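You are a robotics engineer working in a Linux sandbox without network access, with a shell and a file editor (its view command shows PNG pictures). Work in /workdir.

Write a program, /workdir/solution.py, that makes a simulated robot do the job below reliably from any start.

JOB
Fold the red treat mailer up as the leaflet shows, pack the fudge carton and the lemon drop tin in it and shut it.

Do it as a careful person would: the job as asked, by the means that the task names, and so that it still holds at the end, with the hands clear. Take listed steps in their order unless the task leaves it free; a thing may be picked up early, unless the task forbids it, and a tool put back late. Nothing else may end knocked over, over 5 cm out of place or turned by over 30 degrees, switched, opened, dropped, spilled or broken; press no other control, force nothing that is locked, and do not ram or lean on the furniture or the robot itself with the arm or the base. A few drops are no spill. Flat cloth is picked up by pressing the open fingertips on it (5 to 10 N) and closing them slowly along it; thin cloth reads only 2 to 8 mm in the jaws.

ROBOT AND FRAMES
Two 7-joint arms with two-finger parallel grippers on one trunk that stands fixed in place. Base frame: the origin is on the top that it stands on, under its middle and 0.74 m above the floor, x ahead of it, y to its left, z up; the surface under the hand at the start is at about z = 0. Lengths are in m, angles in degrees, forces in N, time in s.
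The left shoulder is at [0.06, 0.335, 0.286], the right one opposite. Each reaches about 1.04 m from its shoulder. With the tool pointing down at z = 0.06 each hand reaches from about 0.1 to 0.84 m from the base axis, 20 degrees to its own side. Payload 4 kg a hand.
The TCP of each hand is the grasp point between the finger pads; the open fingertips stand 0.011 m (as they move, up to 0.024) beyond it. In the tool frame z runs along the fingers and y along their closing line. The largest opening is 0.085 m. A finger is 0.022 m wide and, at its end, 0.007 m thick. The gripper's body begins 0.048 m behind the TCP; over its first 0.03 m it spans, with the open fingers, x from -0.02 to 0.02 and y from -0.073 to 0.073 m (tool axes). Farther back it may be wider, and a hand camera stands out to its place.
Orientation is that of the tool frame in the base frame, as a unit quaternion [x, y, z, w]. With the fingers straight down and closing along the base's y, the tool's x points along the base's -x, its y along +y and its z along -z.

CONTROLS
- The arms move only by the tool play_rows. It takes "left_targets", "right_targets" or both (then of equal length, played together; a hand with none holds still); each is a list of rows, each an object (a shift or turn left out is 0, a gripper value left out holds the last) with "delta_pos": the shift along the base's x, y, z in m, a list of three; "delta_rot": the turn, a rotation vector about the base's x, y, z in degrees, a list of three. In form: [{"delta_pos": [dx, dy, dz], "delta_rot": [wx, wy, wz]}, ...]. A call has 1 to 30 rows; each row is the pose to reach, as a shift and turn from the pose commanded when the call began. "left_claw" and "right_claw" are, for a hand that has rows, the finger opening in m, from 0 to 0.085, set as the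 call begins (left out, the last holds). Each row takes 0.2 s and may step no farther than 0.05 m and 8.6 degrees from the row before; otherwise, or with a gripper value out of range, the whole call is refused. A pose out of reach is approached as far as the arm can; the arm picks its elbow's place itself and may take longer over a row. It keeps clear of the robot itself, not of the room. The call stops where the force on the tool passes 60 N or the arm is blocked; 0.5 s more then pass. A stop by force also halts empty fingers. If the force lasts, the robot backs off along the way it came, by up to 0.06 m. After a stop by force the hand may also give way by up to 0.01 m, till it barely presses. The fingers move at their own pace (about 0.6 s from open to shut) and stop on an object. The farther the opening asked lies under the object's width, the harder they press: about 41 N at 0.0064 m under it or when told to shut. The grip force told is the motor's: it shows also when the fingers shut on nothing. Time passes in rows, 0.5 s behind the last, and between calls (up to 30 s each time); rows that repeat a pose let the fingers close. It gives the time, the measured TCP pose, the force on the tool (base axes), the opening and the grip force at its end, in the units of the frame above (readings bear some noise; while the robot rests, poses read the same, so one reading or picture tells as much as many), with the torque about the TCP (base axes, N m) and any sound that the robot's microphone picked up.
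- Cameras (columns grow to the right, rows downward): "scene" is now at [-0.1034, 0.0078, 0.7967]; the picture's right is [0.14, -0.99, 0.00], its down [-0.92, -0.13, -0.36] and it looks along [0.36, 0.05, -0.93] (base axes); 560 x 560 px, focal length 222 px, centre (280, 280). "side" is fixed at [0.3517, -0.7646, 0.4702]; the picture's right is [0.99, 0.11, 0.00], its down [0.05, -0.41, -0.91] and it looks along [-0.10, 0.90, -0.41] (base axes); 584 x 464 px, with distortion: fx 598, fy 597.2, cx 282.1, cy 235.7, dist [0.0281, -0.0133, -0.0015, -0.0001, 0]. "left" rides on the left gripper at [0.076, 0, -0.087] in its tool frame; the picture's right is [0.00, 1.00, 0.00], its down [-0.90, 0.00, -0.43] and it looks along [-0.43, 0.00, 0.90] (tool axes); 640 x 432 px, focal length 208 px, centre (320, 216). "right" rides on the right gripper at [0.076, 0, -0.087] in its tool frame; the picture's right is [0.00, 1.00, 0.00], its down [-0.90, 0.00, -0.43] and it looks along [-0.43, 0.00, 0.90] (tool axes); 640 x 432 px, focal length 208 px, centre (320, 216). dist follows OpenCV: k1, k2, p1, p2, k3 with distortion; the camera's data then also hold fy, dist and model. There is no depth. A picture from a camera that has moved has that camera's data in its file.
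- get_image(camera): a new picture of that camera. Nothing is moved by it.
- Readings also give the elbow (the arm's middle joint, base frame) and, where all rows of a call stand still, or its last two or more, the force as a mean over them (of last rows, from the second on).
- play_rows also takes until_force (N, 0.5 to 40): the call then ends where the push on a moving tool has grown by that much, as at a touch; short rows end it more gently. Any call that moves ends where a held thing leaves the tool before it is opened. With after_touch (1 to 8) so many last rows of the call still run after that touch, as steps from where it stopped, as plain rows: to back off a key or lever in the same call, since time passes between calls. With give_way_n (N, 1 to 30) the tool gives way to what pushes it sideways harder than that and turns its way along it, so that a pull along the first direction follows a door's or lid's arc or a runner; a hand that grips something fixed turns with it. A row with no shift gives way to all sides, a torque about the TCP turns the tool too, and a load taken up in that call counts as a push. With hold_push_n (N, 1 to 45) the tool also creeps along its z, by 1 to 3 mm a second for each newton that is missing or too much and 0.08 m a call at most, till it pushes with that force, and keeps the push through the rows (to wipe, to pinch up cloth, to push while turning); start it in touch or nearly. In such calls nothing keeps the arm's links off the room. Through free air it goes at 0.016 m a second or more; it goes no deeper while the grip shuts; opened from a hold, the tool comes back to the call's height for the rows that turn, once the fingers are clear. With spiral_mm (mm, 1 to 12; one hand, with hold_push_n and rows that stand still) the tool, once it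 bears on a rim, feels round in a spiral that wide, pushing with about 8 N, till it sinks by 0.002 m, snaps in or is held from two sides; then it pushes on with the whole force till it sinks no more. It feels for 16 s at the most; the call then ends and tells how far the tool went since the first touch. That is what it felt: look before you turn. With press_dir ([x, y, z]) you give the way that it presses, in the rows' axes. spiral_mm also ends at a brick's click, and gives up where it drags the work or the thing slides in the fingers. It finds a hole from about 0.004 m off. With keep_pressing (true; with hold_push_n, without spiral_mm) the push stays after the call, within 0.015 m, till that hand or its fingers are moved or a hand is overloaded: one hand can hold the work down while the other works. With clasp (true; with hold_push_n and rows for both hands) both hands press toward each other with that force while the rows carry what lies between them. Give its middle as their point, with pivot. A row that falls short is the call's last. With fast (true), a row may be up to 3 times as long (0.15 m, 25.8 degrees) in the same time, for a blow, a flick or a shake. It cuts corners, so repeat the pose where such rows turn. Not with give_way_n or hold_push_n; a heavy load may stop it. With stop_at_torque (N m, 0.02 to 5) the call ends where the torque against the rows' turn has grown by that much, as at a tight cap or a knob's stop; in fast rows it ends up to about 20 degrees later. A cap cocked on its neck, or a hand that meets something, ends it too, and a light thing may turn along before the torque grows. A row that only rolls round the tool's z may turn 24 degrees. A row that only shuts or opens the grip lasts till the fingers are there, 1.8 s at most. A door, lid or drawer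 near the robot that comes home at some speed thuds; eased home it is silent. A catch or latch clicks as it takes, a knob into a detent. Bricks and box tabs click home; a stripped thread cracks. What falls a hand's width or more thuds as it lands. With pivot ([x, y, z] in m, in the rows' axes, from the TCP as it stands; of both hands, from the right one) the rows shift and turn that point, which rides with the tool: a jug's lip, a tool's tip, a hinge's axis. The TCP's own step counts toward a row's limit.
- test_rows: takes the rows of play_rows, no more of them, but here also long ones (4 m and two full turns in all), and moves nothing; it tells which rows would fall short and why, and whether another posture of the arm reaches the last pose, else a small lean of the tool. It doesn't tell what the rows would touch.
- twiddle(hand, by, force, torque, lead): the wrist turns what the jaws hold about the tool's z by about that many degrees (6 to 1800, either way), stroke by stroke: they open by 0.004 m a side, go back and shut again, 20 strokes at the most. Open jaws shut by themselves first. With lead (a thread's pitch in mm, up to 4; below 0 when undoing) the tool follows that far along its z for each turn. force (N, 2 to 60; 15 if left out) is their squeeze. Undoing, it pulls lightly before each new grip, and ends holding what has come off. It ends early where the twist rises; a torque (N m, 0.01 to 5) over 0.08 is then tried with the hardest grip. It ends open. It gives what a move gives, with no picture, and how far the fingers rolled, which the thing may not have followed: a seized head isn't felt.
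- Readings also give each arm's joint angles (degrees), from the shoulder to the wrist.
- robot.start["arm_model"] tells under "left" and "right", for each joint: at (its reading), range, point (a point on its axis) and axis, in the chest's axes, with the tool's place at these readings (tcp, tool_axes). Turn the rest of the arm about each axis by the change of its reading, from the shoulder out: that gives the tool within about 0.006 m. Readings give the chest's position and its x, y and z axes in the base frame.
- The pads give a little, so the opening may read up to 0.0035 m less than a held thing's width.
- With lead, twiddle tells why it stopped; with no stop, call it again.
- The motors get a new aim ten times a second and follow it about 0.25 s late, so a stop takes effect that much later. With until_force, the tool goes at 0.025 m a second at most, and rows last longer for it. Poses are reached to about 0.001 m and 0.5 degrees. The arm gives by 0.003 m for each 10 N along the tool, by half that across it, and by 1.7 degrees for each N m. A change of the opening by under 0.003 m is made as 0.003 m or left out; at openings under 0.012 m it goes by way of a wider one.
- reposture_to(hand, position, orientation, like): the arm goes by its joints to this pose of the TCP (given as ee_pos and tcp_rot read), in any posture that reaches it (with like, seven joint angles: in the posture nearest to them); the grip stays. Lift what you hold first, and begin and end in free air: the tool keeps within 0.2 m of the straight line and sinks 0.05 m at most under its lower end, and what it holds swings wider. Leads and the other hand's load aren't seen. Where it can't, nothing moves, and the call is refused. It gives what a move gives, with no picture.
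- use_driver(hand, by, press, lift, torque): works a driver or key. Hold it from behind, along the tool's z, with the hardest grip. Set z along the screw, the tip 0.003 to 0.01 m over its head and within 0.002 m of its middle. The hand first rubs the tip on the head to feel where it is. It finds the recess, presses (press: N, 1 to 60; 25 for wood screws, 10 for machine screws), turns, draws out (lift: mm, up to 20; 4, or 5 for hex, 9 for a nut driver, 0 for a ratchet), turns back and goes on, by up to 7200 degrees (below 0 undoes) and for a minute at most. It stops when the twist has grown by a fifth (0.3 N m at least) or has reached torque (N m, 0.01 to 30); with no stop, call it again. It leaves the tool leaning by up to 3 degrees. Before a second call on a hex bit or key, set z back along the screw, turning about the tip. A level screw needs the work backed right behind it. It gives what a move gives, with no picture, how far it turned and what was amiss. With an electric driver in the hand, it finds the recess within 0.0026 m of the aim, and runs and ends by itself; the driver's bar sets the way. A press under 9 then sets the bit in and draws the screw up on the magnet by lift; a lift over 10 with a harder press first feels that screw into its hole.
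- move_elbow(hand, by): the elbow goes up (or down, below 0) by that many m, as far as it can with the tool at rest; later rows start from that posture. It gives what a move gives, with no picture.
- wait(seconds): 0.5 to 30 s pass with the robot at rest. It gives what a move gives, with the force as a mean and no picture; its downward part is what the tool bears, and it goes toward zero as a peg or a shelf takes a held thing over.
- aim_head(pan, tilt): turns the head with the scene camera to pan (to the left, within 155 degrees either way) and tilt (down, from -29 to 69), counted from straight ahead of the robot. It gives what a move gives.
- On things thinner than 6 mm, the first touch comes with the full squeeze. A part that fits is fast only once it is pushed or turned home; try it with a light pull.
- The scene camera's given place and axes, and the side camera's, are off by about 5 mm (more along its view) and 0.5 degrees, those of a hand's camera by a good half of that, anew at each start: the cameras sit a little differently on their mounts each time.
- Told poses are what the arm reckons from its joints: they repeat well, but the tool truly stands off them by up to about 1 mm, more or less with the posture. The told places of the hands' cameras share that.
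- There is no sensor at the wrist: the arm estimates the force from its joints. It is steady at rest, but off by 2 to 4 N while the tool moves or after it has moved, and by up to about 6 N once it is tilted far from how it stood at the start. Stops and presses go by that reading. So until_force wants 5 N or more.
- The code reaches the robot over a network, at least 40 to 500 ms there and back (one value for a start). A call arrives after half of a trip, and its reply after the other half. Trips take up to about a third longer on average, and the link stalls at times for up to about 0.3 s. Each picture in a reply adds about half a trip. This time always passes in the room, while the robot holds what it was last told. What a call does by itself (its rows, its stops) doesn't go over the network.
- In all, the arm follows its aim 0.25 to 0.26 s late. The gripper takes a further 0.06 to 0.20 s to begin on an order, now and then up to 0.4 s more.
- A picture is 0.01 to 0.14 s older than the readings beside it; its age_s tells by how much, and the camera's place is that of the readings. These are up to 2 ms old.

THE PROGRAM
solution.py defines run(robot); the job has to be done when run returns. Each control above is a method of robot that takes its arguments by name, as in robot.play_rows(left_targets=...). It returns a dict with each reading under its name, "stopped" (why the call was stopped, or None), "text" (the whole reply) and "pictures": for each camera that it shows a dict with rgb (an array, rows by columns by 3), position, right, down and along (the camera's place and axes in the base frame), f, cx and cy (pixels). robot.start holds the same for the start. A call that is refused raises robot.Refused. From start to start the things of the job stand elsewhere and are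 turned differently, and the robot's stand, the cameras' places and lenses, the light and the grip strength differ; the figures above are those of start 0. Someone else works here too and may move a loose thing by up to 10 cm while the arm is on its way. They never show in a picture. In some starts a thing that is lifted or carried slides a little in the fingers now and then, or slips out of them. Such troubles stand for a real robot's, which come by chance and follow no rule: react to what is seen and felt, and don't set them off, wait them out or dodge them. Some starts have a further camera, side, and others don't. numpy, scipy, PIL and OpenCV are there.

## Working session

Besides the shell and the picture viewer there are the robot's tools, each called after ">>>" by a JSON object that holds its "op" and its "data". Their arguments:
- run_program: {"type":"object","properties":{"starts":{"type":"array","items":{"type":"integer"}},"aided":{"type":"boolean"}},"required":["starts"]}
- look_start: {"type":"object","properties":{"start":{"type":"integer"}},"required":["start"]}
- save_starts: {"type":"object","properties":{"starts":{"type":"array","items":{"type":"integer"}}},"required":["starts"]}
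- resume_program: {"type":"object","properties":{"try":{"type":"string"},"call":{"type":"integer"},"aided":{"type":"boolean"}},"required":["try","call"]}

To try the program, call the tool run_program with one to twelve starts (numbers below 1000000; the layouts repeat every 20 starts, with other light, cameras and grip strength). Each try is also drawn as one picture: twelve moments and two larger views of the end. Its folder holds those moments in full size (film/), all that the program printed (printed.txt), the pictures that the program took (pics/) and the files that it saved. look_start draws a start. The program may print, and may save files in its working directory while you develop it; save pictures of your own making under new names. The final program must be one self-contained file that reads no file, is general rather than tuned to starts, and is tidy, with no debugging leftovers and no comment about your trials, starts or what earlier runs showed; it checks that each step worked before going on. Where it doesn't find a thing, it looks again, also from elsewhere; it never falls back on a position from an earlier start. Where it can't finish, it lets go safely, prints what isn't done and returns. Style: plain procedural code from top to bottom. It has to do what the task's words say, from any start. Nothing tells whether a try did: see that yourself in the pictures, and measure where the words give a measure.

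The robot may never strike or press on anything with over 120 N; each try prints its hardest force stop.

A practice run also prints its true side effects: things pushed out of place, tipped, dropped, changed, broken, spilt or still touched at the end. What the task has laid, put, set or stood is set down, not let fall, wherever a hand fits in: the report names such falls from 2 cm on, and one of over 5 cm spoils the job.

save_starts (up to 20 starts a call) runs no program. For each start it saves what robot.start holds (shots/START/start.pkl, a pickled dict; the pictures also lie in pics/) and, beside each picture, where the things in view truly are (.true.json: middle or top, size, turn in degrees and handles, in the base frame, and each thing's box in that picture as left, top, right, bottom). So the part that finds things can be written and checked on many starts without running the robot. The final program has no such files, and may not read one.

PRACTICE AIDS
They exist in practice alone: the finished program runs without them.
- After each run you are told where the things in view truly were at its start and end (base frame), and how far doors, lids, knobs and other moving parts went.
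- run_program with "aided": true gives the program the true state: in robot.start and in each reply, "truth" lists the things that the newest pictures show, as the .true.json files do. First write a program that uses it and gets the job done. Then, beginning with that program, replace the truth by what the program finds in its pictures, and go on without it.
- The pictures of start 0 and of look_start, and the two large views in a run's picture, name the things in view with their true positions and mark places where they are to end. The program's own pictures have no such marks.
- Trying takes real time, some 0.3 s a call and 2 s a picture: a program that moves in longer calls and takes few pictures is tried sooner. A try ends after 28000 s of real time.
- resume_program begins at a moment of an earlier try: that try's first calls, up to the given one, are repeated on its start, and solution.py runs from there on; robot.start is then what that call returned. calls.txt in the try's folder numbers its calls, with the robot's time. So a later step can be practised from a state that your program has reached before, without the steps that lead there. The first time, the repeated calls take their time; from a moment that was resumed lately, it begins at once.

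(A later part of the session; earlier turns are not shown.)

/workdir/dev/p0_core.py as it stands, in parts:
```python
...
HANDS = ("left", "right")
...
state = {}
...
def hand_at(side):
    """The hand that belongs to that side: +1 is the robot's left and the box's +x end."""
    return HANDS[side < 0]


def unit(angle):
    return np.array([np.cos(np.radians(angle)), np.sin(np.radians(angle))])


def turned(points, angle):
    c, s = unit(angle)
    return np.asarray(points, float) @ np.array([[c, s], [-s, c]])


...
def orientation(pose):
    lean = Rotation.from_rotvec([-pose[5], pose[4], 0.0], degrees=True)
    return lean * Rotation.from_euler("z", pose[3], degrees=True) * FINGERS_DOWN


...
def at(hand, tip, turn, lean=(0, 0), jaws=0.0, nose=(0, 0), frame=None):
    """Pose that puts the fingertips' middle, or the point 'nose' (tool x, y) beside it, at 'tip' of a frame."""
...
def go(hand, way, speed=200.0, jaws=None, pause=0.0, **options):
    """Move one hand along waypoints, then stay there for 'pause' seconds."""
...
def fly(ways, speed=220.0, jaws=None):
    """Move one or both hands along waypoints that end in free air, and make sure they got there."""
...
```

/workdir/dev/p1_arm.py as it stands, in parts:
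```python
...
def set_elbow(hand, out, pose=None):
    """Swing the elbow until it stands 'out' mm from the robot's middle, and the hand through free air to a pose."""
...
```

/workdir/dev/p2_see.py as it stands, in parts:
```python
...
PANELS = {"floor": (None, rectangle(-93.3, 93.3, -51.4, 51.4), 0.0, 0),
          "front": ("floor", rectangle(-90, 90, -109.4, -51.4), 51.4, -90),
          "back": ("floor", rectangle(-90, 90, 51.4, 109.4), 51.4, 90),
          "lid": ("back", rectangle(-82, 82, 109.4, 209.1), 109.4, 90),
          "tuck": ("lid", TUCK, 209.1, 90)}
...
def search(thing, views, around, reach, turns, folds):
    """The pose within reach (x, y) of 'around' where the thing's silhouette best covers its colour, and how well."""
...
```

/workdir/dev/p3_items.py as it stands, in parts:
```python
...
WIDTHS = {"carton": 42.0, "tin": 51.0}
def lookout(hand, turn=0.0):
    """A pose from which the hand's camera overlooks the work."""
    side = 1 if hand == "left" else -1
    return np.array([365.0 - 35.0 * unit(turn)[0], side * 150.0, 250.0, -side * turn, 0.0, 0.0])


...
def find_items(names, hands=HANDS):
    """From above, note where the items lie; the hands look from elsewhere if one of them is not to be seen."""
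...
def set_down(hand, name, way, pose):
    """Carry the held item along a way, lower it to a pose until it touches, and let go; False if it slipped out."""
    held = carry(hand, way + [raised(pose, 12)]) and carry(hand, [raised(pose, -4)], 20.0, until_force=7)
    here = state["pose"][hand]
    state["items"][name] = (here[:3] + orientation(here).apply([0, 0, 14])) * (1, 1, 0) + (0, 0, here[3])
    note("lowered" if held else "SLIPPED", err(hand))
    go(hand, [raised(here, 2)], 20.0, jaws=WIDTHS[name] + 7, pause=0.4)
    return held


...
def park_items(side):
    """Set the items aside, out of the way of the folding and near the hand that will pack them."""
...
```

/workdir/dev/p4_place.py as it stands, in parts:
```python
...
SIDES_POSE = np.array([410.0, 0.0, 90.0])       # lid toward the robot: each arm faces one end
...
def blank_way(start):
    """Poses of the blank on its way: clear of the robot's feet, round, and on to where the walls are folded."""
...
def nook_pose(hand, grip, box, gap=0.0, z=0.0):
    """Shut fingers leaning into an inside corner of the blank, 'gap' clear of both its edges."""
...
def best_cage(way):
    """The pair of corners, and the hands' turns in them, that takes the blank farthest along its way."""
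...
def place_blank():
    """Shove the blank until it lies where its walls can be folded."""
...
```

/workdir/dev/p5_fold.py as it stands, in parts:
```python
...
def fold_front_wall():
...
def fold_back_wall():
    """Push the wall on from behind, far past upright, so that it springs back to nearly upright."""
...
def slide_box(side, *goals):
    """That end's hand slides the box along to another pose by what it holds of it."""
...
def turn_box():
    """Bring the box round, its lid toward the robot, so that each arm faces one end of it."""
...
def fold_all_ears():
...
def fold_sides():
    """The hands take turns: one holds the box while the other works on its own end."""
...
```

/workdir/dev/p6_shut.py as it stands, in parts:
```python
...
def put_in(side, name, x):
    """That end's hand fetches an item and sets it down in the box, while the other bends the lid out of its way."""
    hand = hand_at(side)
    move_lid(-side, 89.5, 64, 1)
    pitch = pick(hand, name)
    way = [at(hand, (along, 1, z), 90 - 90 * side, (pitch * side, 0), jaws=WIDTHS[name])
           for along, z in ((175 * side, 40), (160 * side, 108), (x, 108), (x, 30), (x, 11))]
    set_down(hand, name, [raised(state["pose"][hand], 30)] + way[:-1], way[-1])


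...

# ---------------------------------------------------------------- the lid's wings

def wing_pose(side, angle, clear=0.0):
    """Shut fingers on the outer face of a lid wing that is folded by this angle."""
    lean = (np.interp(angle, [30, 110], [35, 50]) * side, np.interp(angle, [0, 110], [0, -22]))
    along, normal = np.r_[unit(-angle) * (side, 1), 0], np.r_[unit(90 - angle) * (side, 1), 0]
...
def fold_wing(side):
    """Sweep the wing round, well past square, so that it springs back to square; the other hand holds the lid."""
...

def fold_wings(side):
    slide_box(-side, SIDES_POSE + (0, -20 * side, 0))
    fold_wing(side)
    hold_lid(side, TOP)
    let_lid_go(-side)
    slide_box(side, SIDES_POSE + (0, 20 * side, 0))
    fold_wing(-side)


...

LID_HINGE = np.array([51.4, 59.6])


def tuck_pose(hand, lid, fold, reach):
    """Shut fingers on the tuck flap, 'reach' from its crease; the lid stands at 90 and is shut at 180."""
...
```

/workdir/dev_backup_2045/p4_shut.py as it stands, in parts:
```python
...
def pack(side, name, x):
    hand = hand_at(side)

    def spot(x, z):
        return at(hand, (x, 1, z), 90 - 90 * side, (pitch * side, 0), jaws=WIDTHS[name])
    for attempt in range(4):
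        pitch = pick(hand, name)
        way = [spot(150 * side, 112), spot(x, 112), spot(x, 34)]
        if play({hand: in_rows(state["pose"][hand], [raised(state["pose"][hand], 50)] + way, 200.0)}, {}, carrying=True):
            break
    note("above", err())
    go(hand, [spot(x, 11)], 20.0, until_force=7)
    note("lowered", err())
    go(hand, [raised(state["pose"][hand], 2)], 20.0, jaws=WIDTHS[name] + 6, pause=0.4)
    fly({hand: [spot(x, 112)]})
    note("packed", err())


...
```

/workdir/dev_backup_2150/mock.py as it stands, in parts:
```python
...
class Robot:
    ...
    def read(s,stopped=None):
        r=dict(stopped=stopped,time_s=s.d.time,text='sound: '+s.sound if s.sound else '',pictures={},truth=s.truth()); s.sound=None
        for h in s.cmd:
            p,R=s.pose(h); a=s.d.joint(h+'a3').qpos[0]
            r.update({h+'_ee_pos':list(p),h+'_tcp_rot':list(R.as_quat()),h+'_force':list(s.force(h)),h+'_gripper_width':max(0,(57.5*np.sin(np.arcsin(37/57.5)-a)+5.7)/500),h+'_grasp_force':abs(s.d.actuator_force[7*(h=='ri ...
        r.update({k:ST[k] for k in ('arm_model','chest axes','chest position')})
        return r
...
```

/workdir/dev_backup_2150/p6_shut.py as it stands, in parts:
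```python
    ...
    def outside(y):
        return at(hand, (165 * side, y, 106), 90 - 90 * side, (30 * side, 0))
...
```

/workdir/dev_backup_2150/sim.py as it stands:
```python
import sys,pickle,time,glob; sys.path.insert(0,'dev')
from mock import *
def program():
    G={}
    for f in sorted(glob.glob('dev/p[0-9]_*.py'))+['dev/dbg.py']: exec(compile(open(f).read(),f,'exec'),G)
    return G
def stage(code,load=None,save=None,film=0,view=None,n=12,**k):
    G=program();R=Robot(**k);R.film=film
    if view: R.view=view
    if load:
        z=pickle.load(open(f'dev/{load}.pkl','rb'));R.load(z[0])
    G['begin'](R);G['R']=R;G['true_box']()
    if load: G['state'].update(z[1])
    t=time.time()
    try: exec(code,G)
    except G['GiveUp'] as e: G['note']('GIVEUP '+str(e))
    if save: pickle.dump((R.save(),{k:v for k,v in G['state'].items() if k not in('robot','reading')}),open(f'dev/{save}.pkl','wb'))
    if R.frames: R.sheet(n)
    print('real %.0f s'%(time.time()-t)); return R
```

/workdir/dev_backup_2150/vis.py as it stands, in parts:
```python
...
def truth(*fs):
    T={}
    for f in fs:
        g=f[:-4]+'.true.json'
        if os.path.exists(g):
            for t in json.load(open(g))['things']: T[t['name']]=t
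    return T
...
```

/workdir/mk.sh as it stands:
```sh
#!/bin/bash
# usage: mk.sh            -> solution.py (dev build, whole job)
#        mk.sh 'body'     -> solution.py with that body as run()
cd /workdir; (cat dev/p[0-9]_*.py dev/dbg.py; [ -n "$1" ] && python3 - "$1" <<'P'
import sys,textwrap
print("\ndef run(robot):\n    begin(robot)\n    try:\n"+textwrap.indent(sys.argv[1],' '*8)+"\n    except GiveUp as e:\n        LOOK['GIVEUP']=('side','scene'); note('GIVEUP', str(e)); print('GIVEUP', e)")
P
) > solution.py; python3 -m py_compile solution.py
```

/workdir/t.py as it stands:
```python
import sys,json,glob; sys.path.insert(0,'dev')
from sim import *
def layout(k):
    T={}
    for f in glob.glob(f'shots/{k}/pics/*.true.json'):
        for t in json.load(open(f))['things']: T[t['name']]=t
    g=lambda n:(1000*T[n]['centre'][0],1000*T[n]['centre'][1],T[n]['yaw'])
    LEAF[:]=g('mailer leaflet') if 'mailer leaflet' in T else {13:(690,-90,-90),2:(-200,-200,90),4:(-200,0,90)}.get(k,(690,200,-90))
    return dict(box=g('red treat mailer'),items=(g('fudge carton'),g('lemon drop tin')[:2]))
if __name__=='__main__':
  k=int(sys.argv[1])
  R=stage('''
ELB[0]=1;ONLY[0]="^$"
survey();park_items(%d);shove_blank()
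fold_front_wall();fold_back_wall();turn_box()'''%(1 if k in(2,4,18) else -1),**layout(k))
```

```bash
cd /workdir && grep -h -E "@(wing|before wing|packed|hung|sides done|turned)|lowered|lid gripped" runs/05[0-9]_*/notes.txt runs/06*/notes.txt 2>/dev/null | sed -E 's/ (l|r)(fe|be|ow|wt|iw)=[-0-9]+//g' | cut -c1-200 | head -50
```

```text
  42 #20 lowered R d[0. 0. 0.] z27.7 F[-1  1  1]
 308 #164 lid gripped 2.9 R d[ 0.4 -0.3 -0. ] z144.7 F[-1  2  2]
 339 #179 lid gripped 2.9 L d[-0.4  0.2  0. ] z147.0 F[0 2 1]
 447 #258 @sides done  | off 0.0 -1.0 0.0 tilt 0 tf=50
 458 #261 lid gripped 2.9 L d[-0.3  0.   0.2] z147.3 F[0 0 0]
 465 #267 @hung  | off 1.3 -17.0 0.0 tilt 24 tf=50
  34 #23 lowered R d[0. 0. 0.] z25.1 F[0 0 3]
  50 #34 lowered R d[0. 0. 0.] z24.9 F[1 1 1]
  41 #20 lowered R d[0. 0. 0.] z26.0 F[1 1 0]
 303 #157 lid gripped 0.0 R d[ 0.1 -0.2 -0. ] z144.7 F[-2  1  0]
 334 #172 lid gripped 11.5 L d[2.9 0.7 0.9] z147.9 F[ 5 -2  1]
  38 #20 lowered R d[0. 0. 0.] z26.5 F[0 0 2]
 282 #164 lid gripped 4.3 R d[ 1.7 -0.   1.7] z146.4 F[ 2 -1  4]
 310 #179 lid gripped 3.2 L d[0.1 1.8 0.6] z147.6 F[-1  4  0]
  33 #19 lowered L d[0. 0. 0.] z25.7 F[-1  2  3]
  46 #30 lowered L d[0. 0. 0.] z25.9 F[0 0 2]
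  29 #20 lowered L d[0. 0. 0.] z25.6 F[-2  0  1]
  42 #31 lowered L d[0. 0. 0.] z24.3 F[0 0 1]
 293 #181 lid gripped 2.9 R d[-0.1 -0.2  0.1] z144.8 F[-1 -1  1]
 322 #196 lid gripped 2.9 L d[-0.6  0.5 -0.4] z146.6 F[-2  2  0]
  31 #23 lowered R d[0. 0. 0.] z25.3 F[1 2 2]
  44 #34 lowered R d[0. 0. 0.] z24.2 F[0 3 0]
 279 #171 lid gripped 0.0 R d[-0.1 -0.8  0.1] z144.8 F[0 0 1]
 308 #186 lid gripped 0.0 L d[-0.5  0.5 -0.4] z146.6 F[2 1 0]
```

```bash
cd /workdir && ls runs | tail -22 | tr '\n' ' '; ls runs/053*; for r in runs/05[1-4]*; do echo == $r; cat $r/printed.txt | sed -E 's/ (l|r)(fe|be|ow|wt|iw)=[-0-9]+//g' | cut -c1-220 | head -30; done
```

```text
054_start13 055_start13 056_start13 057_start13 058_start13 059_start13 060_start13 061_start1 061_start14 061_start15 061_start18 061_start2 061_start9 062_start1 062_start10 062_start14 062_start16 062_start18 062_start2 062_start4 062_start7 063_start4 calls.txt
film
film.png
pics
printed.txt
solution.py
== runs/051_start13
 357 pressed L d[ 1.1 -0.7 13. ] z27.8 F[-3  5 23]
 358 drag L d[ 2.2  4.4 12.9] z27.7 F[-4 13 27]
 359 drag L d[ 3.7  6.8 12.7] z27.5 F[-1 16 24]
 361 drag L d[ 4.6 11.1 12.8] z27.6 F[-3 23 29]
 362 drag L d[ 5.2 15.3 12.7] z27.5 F[-3 30 29]
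 367 GIVEUP the left hand does not get to its place | off -9.0 -3.0 -1.0 tilt 1 bw=89
== runs/052_start13
 361 lid gripped 2.7 L d[ 0.2 -0.2  0.4] z147.5 F[-1  0  1] | off 1.0 0.0 0.0 tilt 0 bw=89 tf=36 | elb L[18 66] R[-7 52] q7 -39 10
 369 slid  | off 0.9 0.4 0.0 tilt 0 bw=90 tf=36 | elb L[16 61] R[-4 56] q7 -34 -54
 370 borne L d[ 0.5 -0.3  4.3] z147.4 F[0 3 9] | off 1.3 -0.5 0.0 tilt 0 bw=90 tf=36 | elb L[15 61] R[-4 56] q7 -34 -54
 371 borne L d[ 0.3 -0.6 -0.2] z134.0 F[1 2 2] | off 0.9 -16.1 0.0 tilt 23 bw=91 lid=-3 tf=36 | elb L[20 65] R[-4 56] q7 15 -54
 377 picked 42.2 0 | elb L[20 65] R[-14  52] q7 15 -22
     > stopped in row 5 (right hand): the force on the tool changed by as muc
 382 lowered L d[0. 0. 0.] z136.7 F[ 1 -2  0] R d[0. 0. 0.] z40.3 F[ 0 -1  5] | elb L[21 65] R[ 5 46] q7 16 -89
 385 packed L d[-0.7  0.  -0.6] z136.1 F[0 0 1] R d[0.8 0.3 0.5] z112.7 F[ 2 -2  1] | off 2.7 -17.5 1.0 tilt 18 bw=89 lid=-7 tf=36 | elb L[21 65] R[ 3 50] q7 15 -95
 392 picked 50.2 15 | elb L[21 65] R[-20  60] q7 15 52
     > stopped in row 8 (right hand): the held thing left the tool; the comma
 395 GIVEUP the right hand was stopped: stopped in row 8 (right hand): the held thing left the tool; the commanded pose is now the measured one | off 2.7 -17.5 1.0 tilt 18 bw=89 lid=-7 tf=36 | elb L[21 65] R[-15  65] q7 
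== runs/053_start13
 370 borne L d[ 0.9 -0.4 -0.2] z137.0 F[0 1 0] | off 0.8 -18.4 0.0 tilt 25 bw=90 tf=36
 376 picked 42.2 0
 379 above L d[ 1.1 -0.8 -0.2] z137.0 F[1 1 0] R d[0.  0.6 0.5] z56.7 F[2 1 2] | off -0.3 -11.2 0.0 tilt 12 bw=88 lid=-11 tf=36
     > stopped in row 6 (right hand): the force on the tool changed by as muc
 381 lowered L d[0. 0. 0.] z137.5 F[0 0 1] R d[0. 0. 0.] z40.1 F[ 1 -1  5] | off 0.6 -10.8 0.0 tilt 7 bw=86 lid=-15 tf=36
 384 packed L d[ 0.3  0.1 -0.8] z136.7 F[ 1  1 -1] R d[-0.3 -0.1 -0.6] z133.6 F[ 1 -1  1] | off 0.9 -16.1 0.0 tilt 18 bw=88 lid=-6 tf=36
 391 picked 50.2 15
 397 above L d[ 0.3 -0.1  0.1] z137.6 F[2 1 0] R d[ 0.8  0.4 -0.2] z53.9 F[ 0 -1  2] | off 0.2 -9.8 0.0 tilt 9 bw=87 lid=-15 tf=36
     > stopped in row 5 (right hand): the force on the tool changed by as muc
 399 lowered L d[0. 0. 0.] z137.9 F[2 0 1] R d[0. 0. 0.] z45.4 F[ 0 -1  1] | off 0.7 -8.5 0.0 tilt 4 bw=85 lid=-17 tf=36
 401 packed L d[ 0.3  0.  -0.7] z137.2 F[2 1 0] R d[-0.8  0.2  0. ] z132.1 F[ 1 -1  0] | off 0.5 -15.2 0.0 tilt 16 bw=88 lid=-8 tf=36
 405 borne L d[0.3 0.3 0.6] z147.7 F[0 1 1] | off 0.4 -0.9 0.0 tilt 0 bw=90 tf=36
 fudge [-27.  16.] z12 yaw 179 lemon [48.  8.] z12 yaw 117
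 407 slid  | off 1.0 -1.0 0.0 tilt 0 bw=90 tf=36
 408 borne L d[1.  0.4 4.7] z147.8 F[ 1 -1 10] | off 1.0 -1.0 0.0 tilt 0 bw=90 tf=36
 417 wing L d[1.3 0.6 4.3] z147.4 F[ 2  1 12] R d[-0.7 -0.4  0.1] z117.0 F[ 2 -1  3] | off 1.0 0.0 0.0 tilt 0 bw=90 llw=159 tf=36
 419 wing free  | off 1.0 0.0 0.0 tilt 0 llw=90 tf=36
 420 borne L d[0.6 0.4 0.5] z147.6 F[1 0 3] | off 1.0 0.0 0.0 tilt 0 llw=90 tf=36
 425 lid gripped 2.7 R d[-0.7  0.2  0.3] z161.7 F[0 1 3] | off 1.0 1.0 0.0 tilt 0 llw=90 tf=2
 430 slid  | off 3.0 1.0 0.0 tilt 0 bw=91 llw=90
 431 borne R d[-0.6  1.1  4.4] z161.8 F[ 0  0 12] | off 2.0 1.0 0.0 tilt 0 bw=91 llw=90
 440 wing L d[ 0.4  0.3 -0.2] z116.7 F[2 2 1] R d[-0.2  0.1  4.1] z161.5 F[ 0 -3 11] | off 1.0 1.0 0.0 tilt 0 bw=91 llw=90 rlw=160 tf=2
 442 wing free  | off 1.0 1.0 0.0 tilt 0 llw=90 rlw=90
 443 borne R d[-0.4  0.1  0.1] z161.5 F[ 2 -2  6] | off 1.0 1.0 0.0 tilt 0 llw=90 rlw=90
     > stopped in row 13 (left hand): the arm was blocked (upper arm on somet
 446 GIVEUP a hand was stopped on its way: stopped in row 13 (left hand): the arm was blocked (upper arm on something outside); the commanded pose is now the measured one | off 1.0 1.0 0.0 tilt 0 bw=91 llw=90 rlw=90 tf=2
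== runs/054_start13
 451 slid  | elb L[11 64] R[-8 53] q7 -83 -7
 455 turned  | off 2.0 0.0 0.0 tilt 0 bw=91 fw=90 llw=90 rlw=90 tf=18 | elb L[11 64] R[-8 50] q7 -83 -21
 461 backed  | off 2.0 -3.0 2.0 tilt 0 bw=91 llw=90 rlw=90 tf=20 | elb L[10 64] R[-8 58] q7 -111 -36
 463 steer L d[0.2 0.3 0.5] z221.3 F[ 0 -1  1] R d[0.  0.2 0.4] z59.9 F[ 2 -2  0] | off 2.0 -3.0 2.0 tilt 0 bw=91 lid=2 llw=90 rlw=90 tf=41 | elb L[11 64] R[-8 58] q7 -108 -36
 465 steer L d[0.4 0.5 0.2] z183.6 F[2 0 4] R d[0.  0.2 0.4] z59.9 F[ 2 -2  0] | off 2.0 -3.0 2.0 tilt 0 bw=91 lid=7 llw=90 rlw=90 tf=82 | elb L[11 64] R[-8 58] q7 -103 -36
 466 steer L d[0.3 0.5 1.5] z148.2 F[ 1 -1  3] R d[0.  0.2 0.4] z59.9 F[ 2 -2  0] | off 2.0 -3.0 2.0 tilt 0 bw=91 fw=90 lid=26 llw=90 rlw=90 tf=103 | elb L[11 63] R[-8 58] q7 -98 -36
 468 steer L d[ 0.2  0.2 -0.2] z102.3 F[ 0 -2  1] R d[0.  0.2 0.4] z59.9 F[ 2 -2  0] | off 1.0 0.0 2.0 tilt 0 bw=91 fw=90 lid=13 llw=90 rlw=90 tf=54 | elb L[ 9 62] R[-8 58] q7 -93 -36
 469 steer L d[ 0.4  0.7 -0.2] z84.4 F[1 0 2] R d[0.  0.2 0.4] z59.9 F[ 2 -2  0] | off 1.0 0.0 2.0 tilt 0 bw=91 fw=90 lid=16 llw=90 rlw=90 tf=58 | elb L[ 8 61] R[-8 58] q7 -91 -36
 471 entered  | off 1.0 0.0 2.0 tilt 0 bw=90 fw=90 lid=10 llw=90 rlw=90 tf=54 | elb L[ 9 62] R[-8 58] q7 -98 -36
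 476 GIVEUP the left hand finds nothing to press on | off 1.0 1.0 1.0 tilt 0 bw=90 fw=90 lid=14 llw=90 rlw=90 tf=72 | elb L[ 8 60] R[-8 58] q7 -92 -36
```

```bash
cd /workdir && for k in 1 2 10; do echo == $k; grep -h -E "tf=" runs/062_start$k/notes.txt | sed -E 's/^ *([0-9]+) #[0-9]+ ([@a-zA-Z ]+).*(tf=[-0-9]+).*/\2 \3/' | tr '\n' ';'; echo; done; ls runs/063_start4; cat runs/063_start4/notes.txt | cut -c1-200 | tail
```

```text
== 1
@tuck   tf=54;@let go   tf=41;@back wall   tf=50;@walls up   tf=50;@before ears   tf=50;@before ears   tf=50;@curled free   tf=50;@curled free   tf=50;@seated   tf=50;@sides done   tf=50;@hung   tf=50;GIVEUP the carton is not to be seen  tf=50;
== 2

== 10

calls.txt
film
film.png
looks.jsonl
notes.txt
pics
printed.txt
solution.py
 228 #9 b R d[ 0.6 -0.2  0.3] z46.0 F[-1  0  0] | off 0.0 0.0 0.0 tilt 0 bw=77 fw=90 lfe=-13 rfe=-13
 230 #12 step 0.0 R d[-0.3  0.7 -0.1] z45.6 F[-1 -1  0] | off 0.0 0.0 0.0 tilt 0 bw=82 fw=90 lbe=8 lfe=-13 rfe=-13
 231 #15 step 12.3 R d[-0.4 -0.3 -0.1] z45.6 F[0 0 0] | off 0.0 0.0 1.0 tilt 0 bw=87 fw=90 lbe=10 lfe=-13 rfe=-13
 232 #18 step 24.6 R d[-0.3  0.4  0. ] z45.6 F[-2  0 -1] | off 0.0 -1.0 1.0 tilt 0 fw=90 lbe=14 lfe=-13 rfe=-13
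 233 #21 step 36.9 R d[-0.7  0.2  0.1] z45.6 F[-2 -1  0] | off 0.0 -1.0 1.0 tilt 0 fw=90 lbe=20 lfe=-13 rfe=-13
 234 #24 step 49.2 R d[-0.9 -1.6  0.6] z45.9 F[-3 -3  1] | off 0.0 -2.0 1.0 tilt 0 fw=90 lbe=27 lfe=-13 rfe=-13
 235 #27 step 61.5 R d[-0.8 -1.8  0.6] z45.7 F[-3 -2  1] | off 1.0 -1.0 1.0 tilt 0 fw=90 lbe=40 lfe=-13 rfe=-13
 236 #30 step 73.8 R d[-0.5 -0.6  0.1] z45.1 F[-3 -2  0] | off 0.0 0.0 0.0 tilt 0 fw=90 lbe=61 lfe=-13 rfe=-13
 237 #33 step 86.2 R d[-0.1 -0.4  0. ] z45.0 F[-2 -1  0] | off -0.0 1.0 0.0 tilt 0 fw=90 lbe=77 lfe=-13 rfe=-13
 238 #36 step 98.5 R d[-0.3 -0.3  0.2] z45.2 F[-1 -1  0] | off 1.0 1.0 0.0 tilt 0 fw=90 lbe=88 lfe=-13 rfe=-13
```

```bash
cd /workdir && python3 - <<'EOF'
p='dev/p6_shut.py';s=open(p).read()
s=s.replace('''def fold_wings(side):
    slide_box(-side, SIDES_POSE + (0, -20 * side, 0))
    fold_wing(side)
''','''def straighten_tuck(side):
    """Push the tuck flap upright, out of the way of a grip on the lid from above."""
    hand = hand_at(side)
    way = [at(hand, (15 * side, *(LID_HINGE + (-9, 99.7) + 36 * unit(angle))), 90 - 90 * side, (20 * side, -35))
           for angle in (180, 150, 120, 100, 82)]
    fly({hand: [outside(side, -35, 165, 25, 150), way[0]]})
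    go(hand, way, 60.0, pause=1.0)
    fly({hand: way[2::-2]})
    state["folds"]["tuck"] = 25
    note("straight")


def fold_wings(side):
    slide_box(-side, SIDES_POSE + (0, -20 * side, 0))
    fold_wing(side)
    straighten_tuck(side)
''')
s=s.replace('''LID_HINGE = np.array([51.4, 59.6])


''','').replace('''# ---------------------------------------------------------------- the lid's wings
''','''# ---------------------------------------------------------------- the lid's wings

LID_HINGE = np.array([51.4, 59.6])

''')
s=s.replace("(x, 30), (x, 11))]","(x, 30), (x, 8 + pitch / 5))]")
open(p,'w').write(s)
p='dev/p3_items.py';s=open(p).read()
s=s.replace("20.0, until_force=7)","20.0, until_force=9)").replace("jaws=WIDTHS[name] + 7","jaws=WIDTHS[name] + 6")
open(p,'w').write(s)
EOF
cat > t4.py <<'EOF'
from t import *
k=int(sys.argv[1]);L=layout(k);L['curl']=False
H='ELB[0]=1;ONLY[0]="^(fw|bw|lid|tf)$";side=%d\n'%(1 if k in(2,4,18) else -1)
if sys.argv[2]=='a':
  R=stage(H+'''
real=note
def note(w,*v,**k):
    if "GIVE" in w: real(w,*v)
for hand in HANDS: set_elbow(hand,275,lookout(hand,0))
find_items(WIDTHS)
if %d==18: state["shift"]=np.array([30.,60,0])
park_items(side);place_blank()
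fold_front_wall();fold_back_wall();turn_box();fold_all_ears();fold_sides();real("END")'''%k,save='s%d'%k,**L)
else: R=stage(H+sys.argv[2],load='s%d'%k,**L)
EOF
python3 t4.py 13 a | cut -c1-100 & python3 t4.py 2 a | cut -c1-100; wait; python3 t4.py 13 'pack_items(side);fold_wings(side);shut_lid(side)' | cut -c1-250 | grep -v -E "LOC|lid moved"
```

```text
 392 #0 END  | off 0.0 0.0 0.0 tilt 0 bw=85 fw=86 lid=-2 tf=59 || Lswing~mm:96 Rswing~mm:2 Rpada~tin
real 45 s
 423 #0 END  | off 0.0 0.0 0.0 tilt 0 bw=84 fw=85 lid=-2 tf=59 || Lswing~mm:90 Rswing~mm:2 Lpada~car
real 50 s
 399 #0 lid gripped 2.5 L d[ 0.1 -0.   0.1] z147.1 F[0 0 1] | off 0.4 -5.1 0.0 tilt 0 bw=85 fw=85 lid=3 tf=59 || Lwrist~WIDE:8 Lpada~rlw:5 Lpadb~rlw:5 E l180..236 q6>64
 415 #0 picked 40.9 0 0.0 R d[-0.  -0.   0.4] z25.6 F[0 0 1] | off -0.3 -8.3 -0.2 tilt 12 bw=85 fw=86 lid=-9 tf=59 || Rwrist~WIDE:22 Lpada~rlw:4 Lpadb~rlw:4 Rpada~carton:14 Rpadb~carton:14 E r49..172 q6>46
 420 #0 lowered R d[0. 0. 0.] z31.1 F[0 0 2] | off 0.9 -6.1 0.8 tilt 2 f(-28 8 z14 a-1) bw=81 fw=86 lid=-15 tf=59 || Rwrist~WIDE:22 Lpada~rlw:4 Lpadb~rlw:5 Rpada~carton:14 Rpadb~carton:15 Rcoupb~fw:1 E r-11..169 q6>47
 427 #0 in box carton [ -27.1    9.  -180.2] | off 0.0 0.0 0.0 tilt 0 f(-27 9 z12 a-0) bw=81 fw=86 lid=9 tf=59 ||  E 
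 436 #0 picked 49.7 0 0.0 R d[ 0.1  0.  -0.4] z23.4 F[0 0 1] | off -0.4 -3.0 -0.2 tilt 6 f(-27 10 z17 a-0) bw=81 fw=86 lid=-11 tf=59 || Lpada~rlw:4 Lpadb~rlw:5 Rpada~tin:10 Rpadb~tin:17 E r110..259 q6>15
 443 #0 lowered R d[0. 0. 0.] z35.4 F[-1  0  3] | off -0.2 1.3 0.2 tilt 0 f(-27 9 z12 a-0) l(50 -1 z20 a1) bw=81 fw=86 lid=-17 tf=59 || Lpada~rlw:4 Lpadb~rlw:5 Rpada~tin:13 Rpadb~tin:18 Rfolb~fw:5 E r-25..239 q6>23
 450 #0 in box tin [  50.5    0.2 -179.3] | off 0.0 0.0 0.0 tilt 0 f(-26 10 z12 a-0) l(50 0 z12 a1) bw=81 fw=85 lid=8 tf=58 ||  E 
 467 #0 wing R d[ 0.5 -1.  -0.6] z116.3 F[ 1 -4  0] | off 0.6 1.0 0.0 tilt 0 f(-31 8 z13 a-4) l(44 -10 z12 a-6) bw=81 fw=85 lid=10 tf=58 || Lpada~rlw:5 Lpadb~rlw:6 Rbkb~llw:2 Rpadb~llw:3 Rpada~llw:7 E r150..196 q6>51
 470 #0 FOLD wing- 88.1 | off 0.6 0.1 0.0 tilt 0 f(-31 8 z12 a-4) l(44 -11 z12 a-6) bw=81 fw=85 lid=8 tf=58 ||  E 
 477 #0 straight  | off 0.5 0.2 -0.1 tilt 0 f(-31 8 z12 a-4) l(44 -11 z12 a-6) bw=81 fw=85 lid=9 tf=44 || Lpada~rlw:7 Lpadb~rlw:4 Rbka~tf:4 E r95..178 q6>64
 483 #0 lid gripped 2.7 R d[-1.7 -1.1  1.6] z163.1 F[-9 -3  8] | off 3.8 -4.0 1.8 tilt 0 f(-32 7 z12 a-5) l(43 -14 z12 a-6) bw=81 fw=85 lid=9 tf=2 || Lpada~rlw:7 Lpadb~rlw:6 Rbka~tf:2 Rlinkb~tf:8 E r109..223 q6>52
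 497 #0 wing L d[0.  1.2 0.2] z117.1 F[1 4 1] | off 0.7 1.6 -0.1 tilt 4 f(-33 8 z17 a-4) l(42 -12 z21 a-6) bw=81 fw=85 lid=12 || Lbka~rlw:2 Lpada~rlw:3 Lpadb~rlw:4 E l184..211 q6>57
 500 #0 FOLD wing+ 84.7 | off 0.4 1.6 -0.1 tilt 3 f(-33 7 z15 a-4) l(43 -12 z18 a-6) bw=81 fw=85 lid=9 ||  E 
 515 #0 backed L d[-0.2  0.6 -0.1] z54.4 F[0 2 0] R d[ 0.2 -0.4 -0.8] z45.8 F[ 0 -2  0] | off 0.1 1.7 0.0 tilt 0 f(-34 8 z12 a-5) l(42 -12 z12 a-6) bw=91 fw=85 lid=2 tf=41 ||  E l151..197 q6>60 r135..268 q6>50
 518 #0 lowered L d[-0.2  1.   0.2] z54.7 F[0 3 1] R d[ 0.2 -0.6  0.6] z60.3 F[ 0 -3  5] | off 0.0 -2.6 -0.1 tilt 0 f(-34 9 z12 a-5) l(42 -11 z12 a-6) bw=91 fw=91 lid=51 tf=42 || Rbkb~bw:1 Rcoupb~lid:1 Rfolb~lid:3 E r29..222 q6>36
 523 #0 guided L d[-0.2  1.9  0.7] z92.8 F[0 7 2] R d[ 0.1 -0.9 -0.3] z59.4 F[ 0 -4  2] | off 0.1 -1.7 -0.1 tilt 0 f(-34 9 z12 a-5) l(41 -11 z12 a-6) bw=91 fw=91 lid=55 tf=122 || Rfolb~lid:3 E l154..195 q6>55
 525 #0 entered L d[-0.2  1.4 -1.2] z84.8 F[ 0  6 -5] R d[0.1 0.  3.5] z64.5 F[ 0 -3 16] | off 0.1 -1.5 -0.1 tilt 0 f(-34 9 z12 a-5) l(41 -11 z12 a-6) bw=91 fw=91 lid=64 tf=114 || Rfolb~lid:5 Rcoupb~lid:5 E l154..156 q6>62 r-20..14 q6>55
 540 #0 home L d[-0.2  0.5  3.6] z83.0 F[ 0  1 13] R d[ 0.2 -0.3 -0.8] z51.6 F[ 0 -1  0] | off 0.0 -0.7 0.0 tilt 0 f(-32 9 z12 a-5) l(42 -11 z11 a-6) bw=88 fw=83 lid=94 tf=85 || Rcoupb~lid:4 Rfolb~lid:7 Rbkb~bw:6 E l34..181 q6>49 r-14..190 q6>34
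 544 #0 FOLD lid 93.6 | off 0.0 -0.6 0.0 tilt 0 f(-32 9 z12 a-5) l(42 -11 z12 a-6) bw=88 fw=83 lid=94 tf=85 ||  E l44..275 q6>58 r201..279 q6>34
real 32 s
```

```bash
cd /workdir && ./mk.sh && python3 -m pyflakes solution.py 2>&1 | head
```

```text
python3.13: No module named pyflakes
```

>>> {"op": "run_program", "data": {"starts": [1], "aided": true}}

```text
start 1: the program ran to its end; ended at 331 s after 175 calls; force stops 0; side effects: none; picture: runs/064_start1/film.png
truly, at the start (base frame, m): red treat mailer middle [0.201, -0.024, 0.002], turned -136.0 degrees; fudge carton middle [0.197, -0.305, 0.009], turned -114.0 degrees; red treat mailer inside top [0.204, -0.027, 0.003], turned -136.0 degrees; lemon drop tin middle [0.383, -0.338, 0.009], turned -173.0 degrees; red treat mailer left lid wing middle [0.387, -0.068, 0.002], turned to 0.0 degrees (shut 90.0, open 0.0); red treat mailer left back ear middle [0.337, -0.003, 0.002], turned to 0.0 degrees (shut 90.0, open 0.0); red treat mailer lid middle [0.312, -0.139, 0.002], turned to -0.0 degrees (shut 90.0, open 0.0); mailer leaflet middle [0.623, -0.082, 0.133], turned -84.0 degrees; red treat mailer back wall middle [0.257, -0.082, 0.002], turned to -0.0 degrees (shut 90.0, open 0.0); red treat mailer tuck flap middle [0.364, -0.193, 0.002], turned to -0.0 degrees (shut 90.0, open 0.0); red treat mailer left outer wall middle [0.29, 0.061, 0.002], turned to -0.0 degrees (shut 90.0, open 0.0); red treat mailer left wall top middle [0.313, 0.083, 0.002], turned to -0.0 degrees (shut 90.0, open 0.0); red treat mailer left inner wall middle [0.335, 0.105, 0.002], turned to -0.0 degrees (shut 90.0, open 0.0); red treat mailer right lid wing middle [0.238, -0.211, 0.002], turned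 to 0.0 degrees (shut 90.0, open 0.0); red treat mailer left front ear middle [0.227, 0.111, 0.002], turned to -0.0 degrees (shut 90.0, open 0.0); red treat mailer right back ear middle [0.176, -0.159, 0.002], turned to 0.0 degrees (shut 90.0, open 0.0)
truly, at the end (base frame, m): red treat mailer middle [0.411, -0.031, 0.002], turned 90.0 degrees; fudge carton middle [0.464, -0.359, 0.009], turned 180.0 degrees; red treat mailer inside top [0.407, -0.031, 0.003], turned 90.0 degrees; lemon drop tin middle [0.383, -0.338, 0.009], turned -173.0 degrees; red treat mailer right lid wing middle [0.32, 0.073, 0.103], turned to 1.2 degrees (shut 90.0, open 0.0); red treat mailer tuck flap middle [0.314, -0.031, 0.17], turned to 52.8 degrees (shut 90.0, open 0.0); red treat mailer left lid wing middle [0.32, -0.134, 0.102], turned to 0.1 degrees (shut 90.0, open 0.0); red treat mailer lid middle [0.32, -0.031, 0.102], turned to -2.0 degrees (shut 90.0, open 0.0); red treat mailer left front ear middle [0.441, -0.12, 0.03], turned to 91.2 degrees (shut 90.0, open 0.0); red treat mailer front wall middle [0.463, -0.031, 0.03], turned to 87.7 degrees (shut 90.0, open 0.0); red treat mailer left back ear middle [0.37, -0.124, 0.035], turned to 82.3 degrees (shut 90.0, open 0.0); mailer leaflet middle [0.631, -0.082, 0.133], turned -86.0 degrees; red treat mailer right back ear middle [0.371, 0.062, 0.035], turned to 82.2 degrees (shut 90.0, open 0.0); red treat mailer left outer wall middle [0.41, -0.153, 0.002], turned to 0.2 degrees (shut 90.0, open 0.0); red treat mailer back wall middle [0.349, -0.031, 0.029], turned to 69.6 degrees (shut 90.0, open 0.0); red treat mailer left wall top middle [0.41, -0.186, 0.002], turned to 0.0 degrees (shut 90.0, open 0.0)
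truly, parts that move: red treat mailer left lid wing turns from 90 (shut) to 0 (open) degrees: 0 at the start, 0 to 0.1 on the way, 0.1 at the end; red treat mailer left back ear turns from 90 (shut) to 0 (open) degrees: 0 at the start, -0.2 to 146.1 on the way, 82.3 at the end; red treat mailer lid turns from 90 (shut) to 0 (open) degrees: -0 at the start, -2 to 9.2 on the way, -2 at the end; red treat mailer back wall turns from 90 (shut) to 0 (open) degrees: -0 at the start, -0 to 134.3 on the way, 69.6 at the end; red treat mailer tuck flap turns from 90 (shut) to 0 (open) degrees: -0 at the start, -0 to 105.9 on the way, 52.8 at the end; red treat mailer left outer wall turns from 90 (shut) to 0 (open) degrees: -0 at the start, -0 to 1.5 on the way, 0.2 at the end; red treat mailer left wall top turns from 90 (shut) to 0 (open) degrees: -0 at the start, -0 to -0 on the way, 0 at the end; red treat mailer left inner wall turns from 90 (shut) to 0 (open) degrees: -0 at the start, -0 to -0 on the way, 0 at the end
Stopped because the left hand does not get to its place. Not done: folding the mailer up, packing the carton and the tin, shutting the lid.
```

```bash
cd /workdir; cat > nn.py <<'EOF'
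#!/usr/bin/env python3
# nn.py run [regex of lines] [regex of folds to keep] [tail n]
import sys,re,glob
for d in sorted(glob.glob('runs/'+sys.argv[1]+('*' if '_' not in sys.argv[1] else ''))):
    pat=sys.argv[2] if len(sys.argv)>2 else '.'; keep=sys.argv[3] if len(sys.argv)>3 else 'fw|bw|lid|tf'
    L=[l.rstrip() for l in open(d+'/notes.txt') if re.search(pat,l)]
    if len(sys.argv)>4: L=L[-int(sys.argv[4]):]
    print('==',d[5:])
    for l in L:
        l=re.sub(r' (\w+)=-?\d+',lambda m:m.group(0) if re.fullmatch(keep,m.group(1)) else '',l)
        l=re.sub(r'\s+',' ',l).replace('[ ','[').replace(' ]',']').replace(' tilt 0','').replace('-0. ','0 ').replace('. ',' ').replace('.]',']').replace('stopped in row','row')
        print(l[:230].strip())
EOF
python3 nn.py 064 . 'fw|bw|lid|tf|.[fb]e'
```

```text
== 064_start1
25 #9 survey [68.5 87.5 93.3 95.7 97.2]
28 #13 items carton 189.6 [-2 -7.5 -3] tin 142.7 [-0.5 0.5 -0]
28 #13 side -1 [0 0 0] 88.4 100.0
33 #15 near carton 72.2 [40] [0.5 0 -3] [1 0.6 0.9]
38 #18 picked 42.4 33 -1.9 R d[0 0.6 0.2] z28.8 F[1 -1 -1]
> #20 row 4 (right hand): the force on the tool changed by as much as was a
44 #20 lowered R d[0 0 0] z29.2 F[-3 0 1]
48 #25 items carton 144.6 [1 -3.5 0] tin 136.8 [-0.5 0.5 -0]
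48 #28 LOC [65 86 91] moved [-0.1 -0.1 -0] | off -1.2 -0.5 -0.2
54 #32 LOC [30 89 49] moved [-0.2 -0.4 0] | off -1.0 -0.1 -0.2
54 #32 cage 21 {'left': (-137, -53, 90, (9, 9)), 'right': (137, 53, 90, (18, 1))} [238.7 -8.7 -53.1]
63 #34 shoved L d[-0.2 0.8 0.3] z76.5 F[-1 0 -1] R d[-0.1 -1 0] z75.2 F[2 -1 -1]
64 #38 LOC [53 78 38] moved [18.6 20.1 -37.8] | off -0.6 0.0 -0.1
70 #42 LOC [57 70 80] moved [-0.2 -1.4 -0] | off -0.4 1.5 -0.1
70 #42 cage 22 {'left': (-82, 202, 0, (9, 9)), 'right': (137, -53, 90, (9, 9))} [285 -105 0]
80 #44 shoved L d[-0.2 0.5 0.4] z76.6 F[0 -2 -1] R d[0.3 -0.6 -0.4] z75.8 F[1 -1 -1]
81 #48 LOC [62 68 88] moved [5.9 3.5 -2.5] | off 0.1 0.5 -0.5
92 #54 LOC [65 60 46] moved [-0.3 -0.2 0.2] | off 0.4 0.7 -0.7
102 #59 lift R d[0 0 0] z52.1 F[0 -11 1] -0.8
109 #63 lift R d[0 0 0] z46.3 F[-1 -4 -2] 6.1
129 #71 FOLD fw~85 | off 1.4 0.7 0.3 fw=87 lfe=-13 rfe=-13
> #72 row 3 (left hand): the held thing left the tool; the commanded pose i
137 #77 LOC [58 11 82] moved [1.1 -0.4 0.3] | off -1.7 1.0 -1.1 fw=87
147 #82 lift L d[0 0 0] z49.8 F[1 12 2] -1.4
154 #86 lift L d[0 0 0] z44.2 F[0 7 -1] 4.8
160 #92 FOLD tf~55 | off -1.7 1.0 -1.1 fw=87 tf=54
171 #97 gripped 3.2
> #100 row 3 (right hand): the held thing left the tool; the commanded pose
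194 #109 LOC [67 62 31] moved [1.8 -14.5 0.4] bw~28 lid~1 | off -0.1 2.7 -0.5 bw=30 fw=84 rfe=-13 tf=53
213 #113 swung L d[1.3 0.1 0.1] z43.9 F[1 6 4] R d[3.7 -2.5 13.1] z16.2 F[-1 -5 25]
215 #117 FOLD bw~95 | off 2.5 -17.3 4.5 bw=78 fw=84 rfe=-13 tf=53
> #118 row 3 (right hand): the held thing left the tool; the commanded pose
234 #125 LOC [40 32 67] moved [-0.1 -17.8 5.3] bw~66 lid~27 | off 0.6 0.4 0.2 bw=77 fw=84 lfe=-13 rfe=-13 tf=53
240 #128 wall gripped 2.9
245 #132 LOC [75 25 28] moved [1.7 1.9 0.2] | off -0.7 -1.9 -0.2 bw=72 fw=90 lfe=-13 lid=-2 rfe=-13 tf=53
261 #136 ear R d[0.3 -0.4 0.1] z35.1 F[-1 1 2]
272 #139 ear R d[0.6 -0.3 -0.3] z52.0 F[-1 1 -1]
276 #144 FOLD lbe~85 [0 391 777] | off -0.7 -1.9 -0.2 bw=69 fw=90 lbe=82 lfe=91 rfe=-13
276 #144 FOLD lfe~85 [0 668 1179] | off -0.7 -1.9 -0.2 bw=69 fw=90 lbe=82 lfe=91 rfe=-13
282 #147 wall gripped 2.9
292 #154 LOC [72 27 28] moved [-0.2 1.1 0.2] | off -0.8 -1.1 -0.2 bw=69 fw=90 lbe=82 lfe=91 lid=-2 rfe=-13
303 #157 ear L d[0.2 0.5 -0.2] z34.8 F[0 0 1]
314 #160 ear L d[-0.5 0.2 -0.3] z52.0 F[-2 0 1]
317 #165 FOLD rbe~85 [0 404 799] | off -0.8 -2.1 -0.2 bw=70 fw=90 lbe=82 lfe=91 rbe=82 rfe=90
317 #165 FOLD rfe~85 [0 614 1079] | off -0.8 -2.1 -0.2 bw=70 fw=90 lbe=82 lfe=91 rbe=82 rfe=90
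317 #168 LOC [69 38 22] moved [-0.7 -0.9 -0.3] bw~68 lid~-1 | off -0.1 -1.2 0.1 bw=70 fw=90 lbe=82 lfe=91 rbe=82 rfe=90
323 #171 GIVEUP the left hand does not get to its place
```

```bash
cd /workdir && cat > lf.py <<'EOF'
import json,sys,glob
for d in sorted(glob.glob('runs/'+sys.argv[1]+'*')):
    last=None;o=[]
    for l in open(d+'/looks.jsonl'):
        l=json.loads(l)
        for t in l['truth'] or []:
            if 'leaflet' in t['name']:
                k=(t['centre'],t['yaw'])
                if k!=last: o.append((l.get('n',l['tag']),k))
                last=k
    print(d,o)
EOF
python3 lf.py 064; python3 lf.py 062; sed -n 28,50p runs/064_start1/calls.txt | cut -c1-100
```

```text
runs/064_start1 [(4, ([0.623, -0.082, 0.133], -84.0)), (46, ([0.631, -0.082, 0.133], -86.0))]
runs/062_start1 [('', ([0.623, -0.082, 0.133], -84.0)), ('flat', ([0.626, -0.082, 0.133], -85.0))]
runs/062_start10 [('', ([0.638, 0.146, 0.133], -84.0))]
runs/062_start14 [('', ([0.639, -0.118, 0.133], -92.0))]
runs/062_start16 [('', ([0.627, -0.093, 0.133], -93.0)), ('flat', ([0.639, -0.092, 0.133], -94.0))]
runs/062_start18 [('', ([0.48, -0.33, 0.133], 180.0))]
runs/062_start2 []
runs/062_start4 []
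runs/062_start7 []
28 49.9 s get_image
29 53.9 s play_rows
30 54.1 s get_image
31 54.4 s get_image
32 54.7 s get_image
33 61.7 s play_rows
34 63.2 s play_rows
35 64.1 s play_rows
36 64.3 s get_image
37 64.6 s get_image
38 65.0 s get_image
39 70.4 s play_rows
40 70.6 s get_image
41 70.9 s get_image
42 71.2 s get_image
43 78.2 s play_rows
44 79.9 s play_rows
45 80.8 s play_rows
46 81.0 s get_image
47 81.3 s get_image
48 81.6 s get_image
49 83.7 s reposture_to
50 87.5 s reposture_to
```

```bash
cd /workdir && cat > t12.py <<'EOF'
import sys; sys.path.insert(0,'dev')
from vis import *
state['shift']=np.zeros(3)
L=[json.loads(l) for l in open('runs/064_start1/looks.jsonl')]
box=np.array([l for l in L if l['n']==42][0]['box']);state['box']=box
way,grips=best_cage(blank_way(box))
outline = np.vstack([panel[1] for panel in PANELS.values()])
for b in way[::2]:
    r=[]
    for h in HANDS:
        p=nook_pose(h,grips[h],b,2,0);P=p[:3]+orientation(p).apply([(0,70,-63),(0,-70,-63),(99,0,-84),(-56,0,-85),(76,46,-135),(76,-46,-135)])
        r.append((P[:,0]-.727*P[:,2]).max())
    o=turned(outline,b[2])+b[:2]
    print(b,np.array(r),o[:,0].max().round(),o[:,0].min().round(), o[o[:,0].argmax(),1].round())
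for k in range(20):
    T=truth(*glob.glob(f'shots/{k}/pics/*.png'))
    if 'mailer leaflet' in T: t=T['mailer leaflet'];print(k,t['centre'],t['yaw'],t.get('size'),end=' | ')
EOF
python3 t12.py
```

```text
[265.9 -11.6 -90.9] [462.4 244.7] 528.0 155.0 44.0
[224.9  -3.9 -90.9] [421.4 203.8] 487.0 114.0 52.0
[205.7   0.  -85.2] [393.3 197.3] 471.0 89.0 -38.0
[212.8   0.  -73.9] [375.  228.1] 480.0 80.0 15.0
[223.2   0.  -62.5] [350.9 258.9] 483.0 77.0 55.0
[242.8 -11.5 -51.1] [339.9 295. ] 487.0 73.0 94.0
[267.2 -35.2 -39.8] [339.8 331.1] 486.0 74.0 23.0
[280.  -56.  -28.4] [322.7 361.2] 490.0 70.0 -118.0
[280.  -66.4 -17. ] [288.4 386.1] 498.0 62.0 -86.0
[280.  -73.9  -5.7] [251.2 404.1] 497.0 63.0 -50.0
[282.5 -90.4   0. ] [234.4 412.7] 496.0 69.0 -136.0
0 [0.681, 0.2, 0.133] -91.0 [0.42, 0.193, 0.265] | 1 [0.623, -0.082, 0.133] -84.0 [0.42, 0.193, 0.265] | 3 [0.658, 0.115, 0.133] -82.0 [0.42, 0.193, 0.265] | 5 [0.699, 0.212, 0.133] -91.0 [0.42, 0.193, 0.265] | 6 [0.637, 0.252, 0.133] -74.0 [0.42, 0.193, 0.265] | 7 [0.669, 0.186, 0.133] -95.0 [0.42, 0.193, 0.265] | 8 [0.674, 0.091, 0.133] -93.0 [0.42, 0.193, 0.265] | 9 [0.677, 0.15, 0.133] -96.0 [0.42, 0.193, 0.265] | 10 [0.638, 0.146, 0.133] -84.0 [0.42, 0.193, 0.265] | 11 [0.67, -0.01, 0.133] -85.0 [0.42, 0.193, 0.265] | 12 [0.663, 0.154, 0.133] -94.0 [0.42, 0.193, 0.265] | 14 [0.639, -0.118, 0.133] -92.0 [0.42, 0.193, 0.265] | 15 [0.699, 0.175, 0.133] -90.0 [0.42, 0.193, 0.265] | 16 [0.627, -0.093, 0.133] -93.0 [0.42, 0.193, 0.265] | 17 [0.692, 0.151, 0.133] -88.0 [0.42, 0.193, 0.265] | 18 [0.48, -0.33, 0.133] 180.0 [0.42, 0.193, 0.265] | 19 [0.684, 0.238, 0.133] -93.0 [0.42, 0.193, 0.265] | 
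```

```bash
cd /workdir && ls runs/064_start1/pics | sed -n 1,60p | tr '\n' ' '
```

```text
000_left.json 000_left.png 000_right.json 000_right.png 000_scene.json 000_scene.png 000_side.json 000_side.png 005_left.json 005_left.png 006_right.json 006_right.png 009_scene.json 009_scene.png 010_left.json 010_left.png 011_right.json 011_right.png 013_scene.json 013_scene.png 014_left.json 014_left.png 015_right.json 015_right.png 017_right.json 017_right.png 028_scene.json 028_scene.png 029_left.json 029_left.png 030_right.json 030_right.png 031_scene.json 031_scene.png 032_left.json 032_left.png 033_right.json 033_right.png 035_scene.json 035_scene.png 036_left.json 036_left.png 037_right.json 037_right.png 042_scene.json 042_scene.png 043_left.json 043_left.png 044_right.json 044_right.png 047_scene.json 047_scene.png 048_left.json 048_left.png 049_right.json 049_right.png 054_scene.json 054_scene.png 055_left.json 055_left.png 
```

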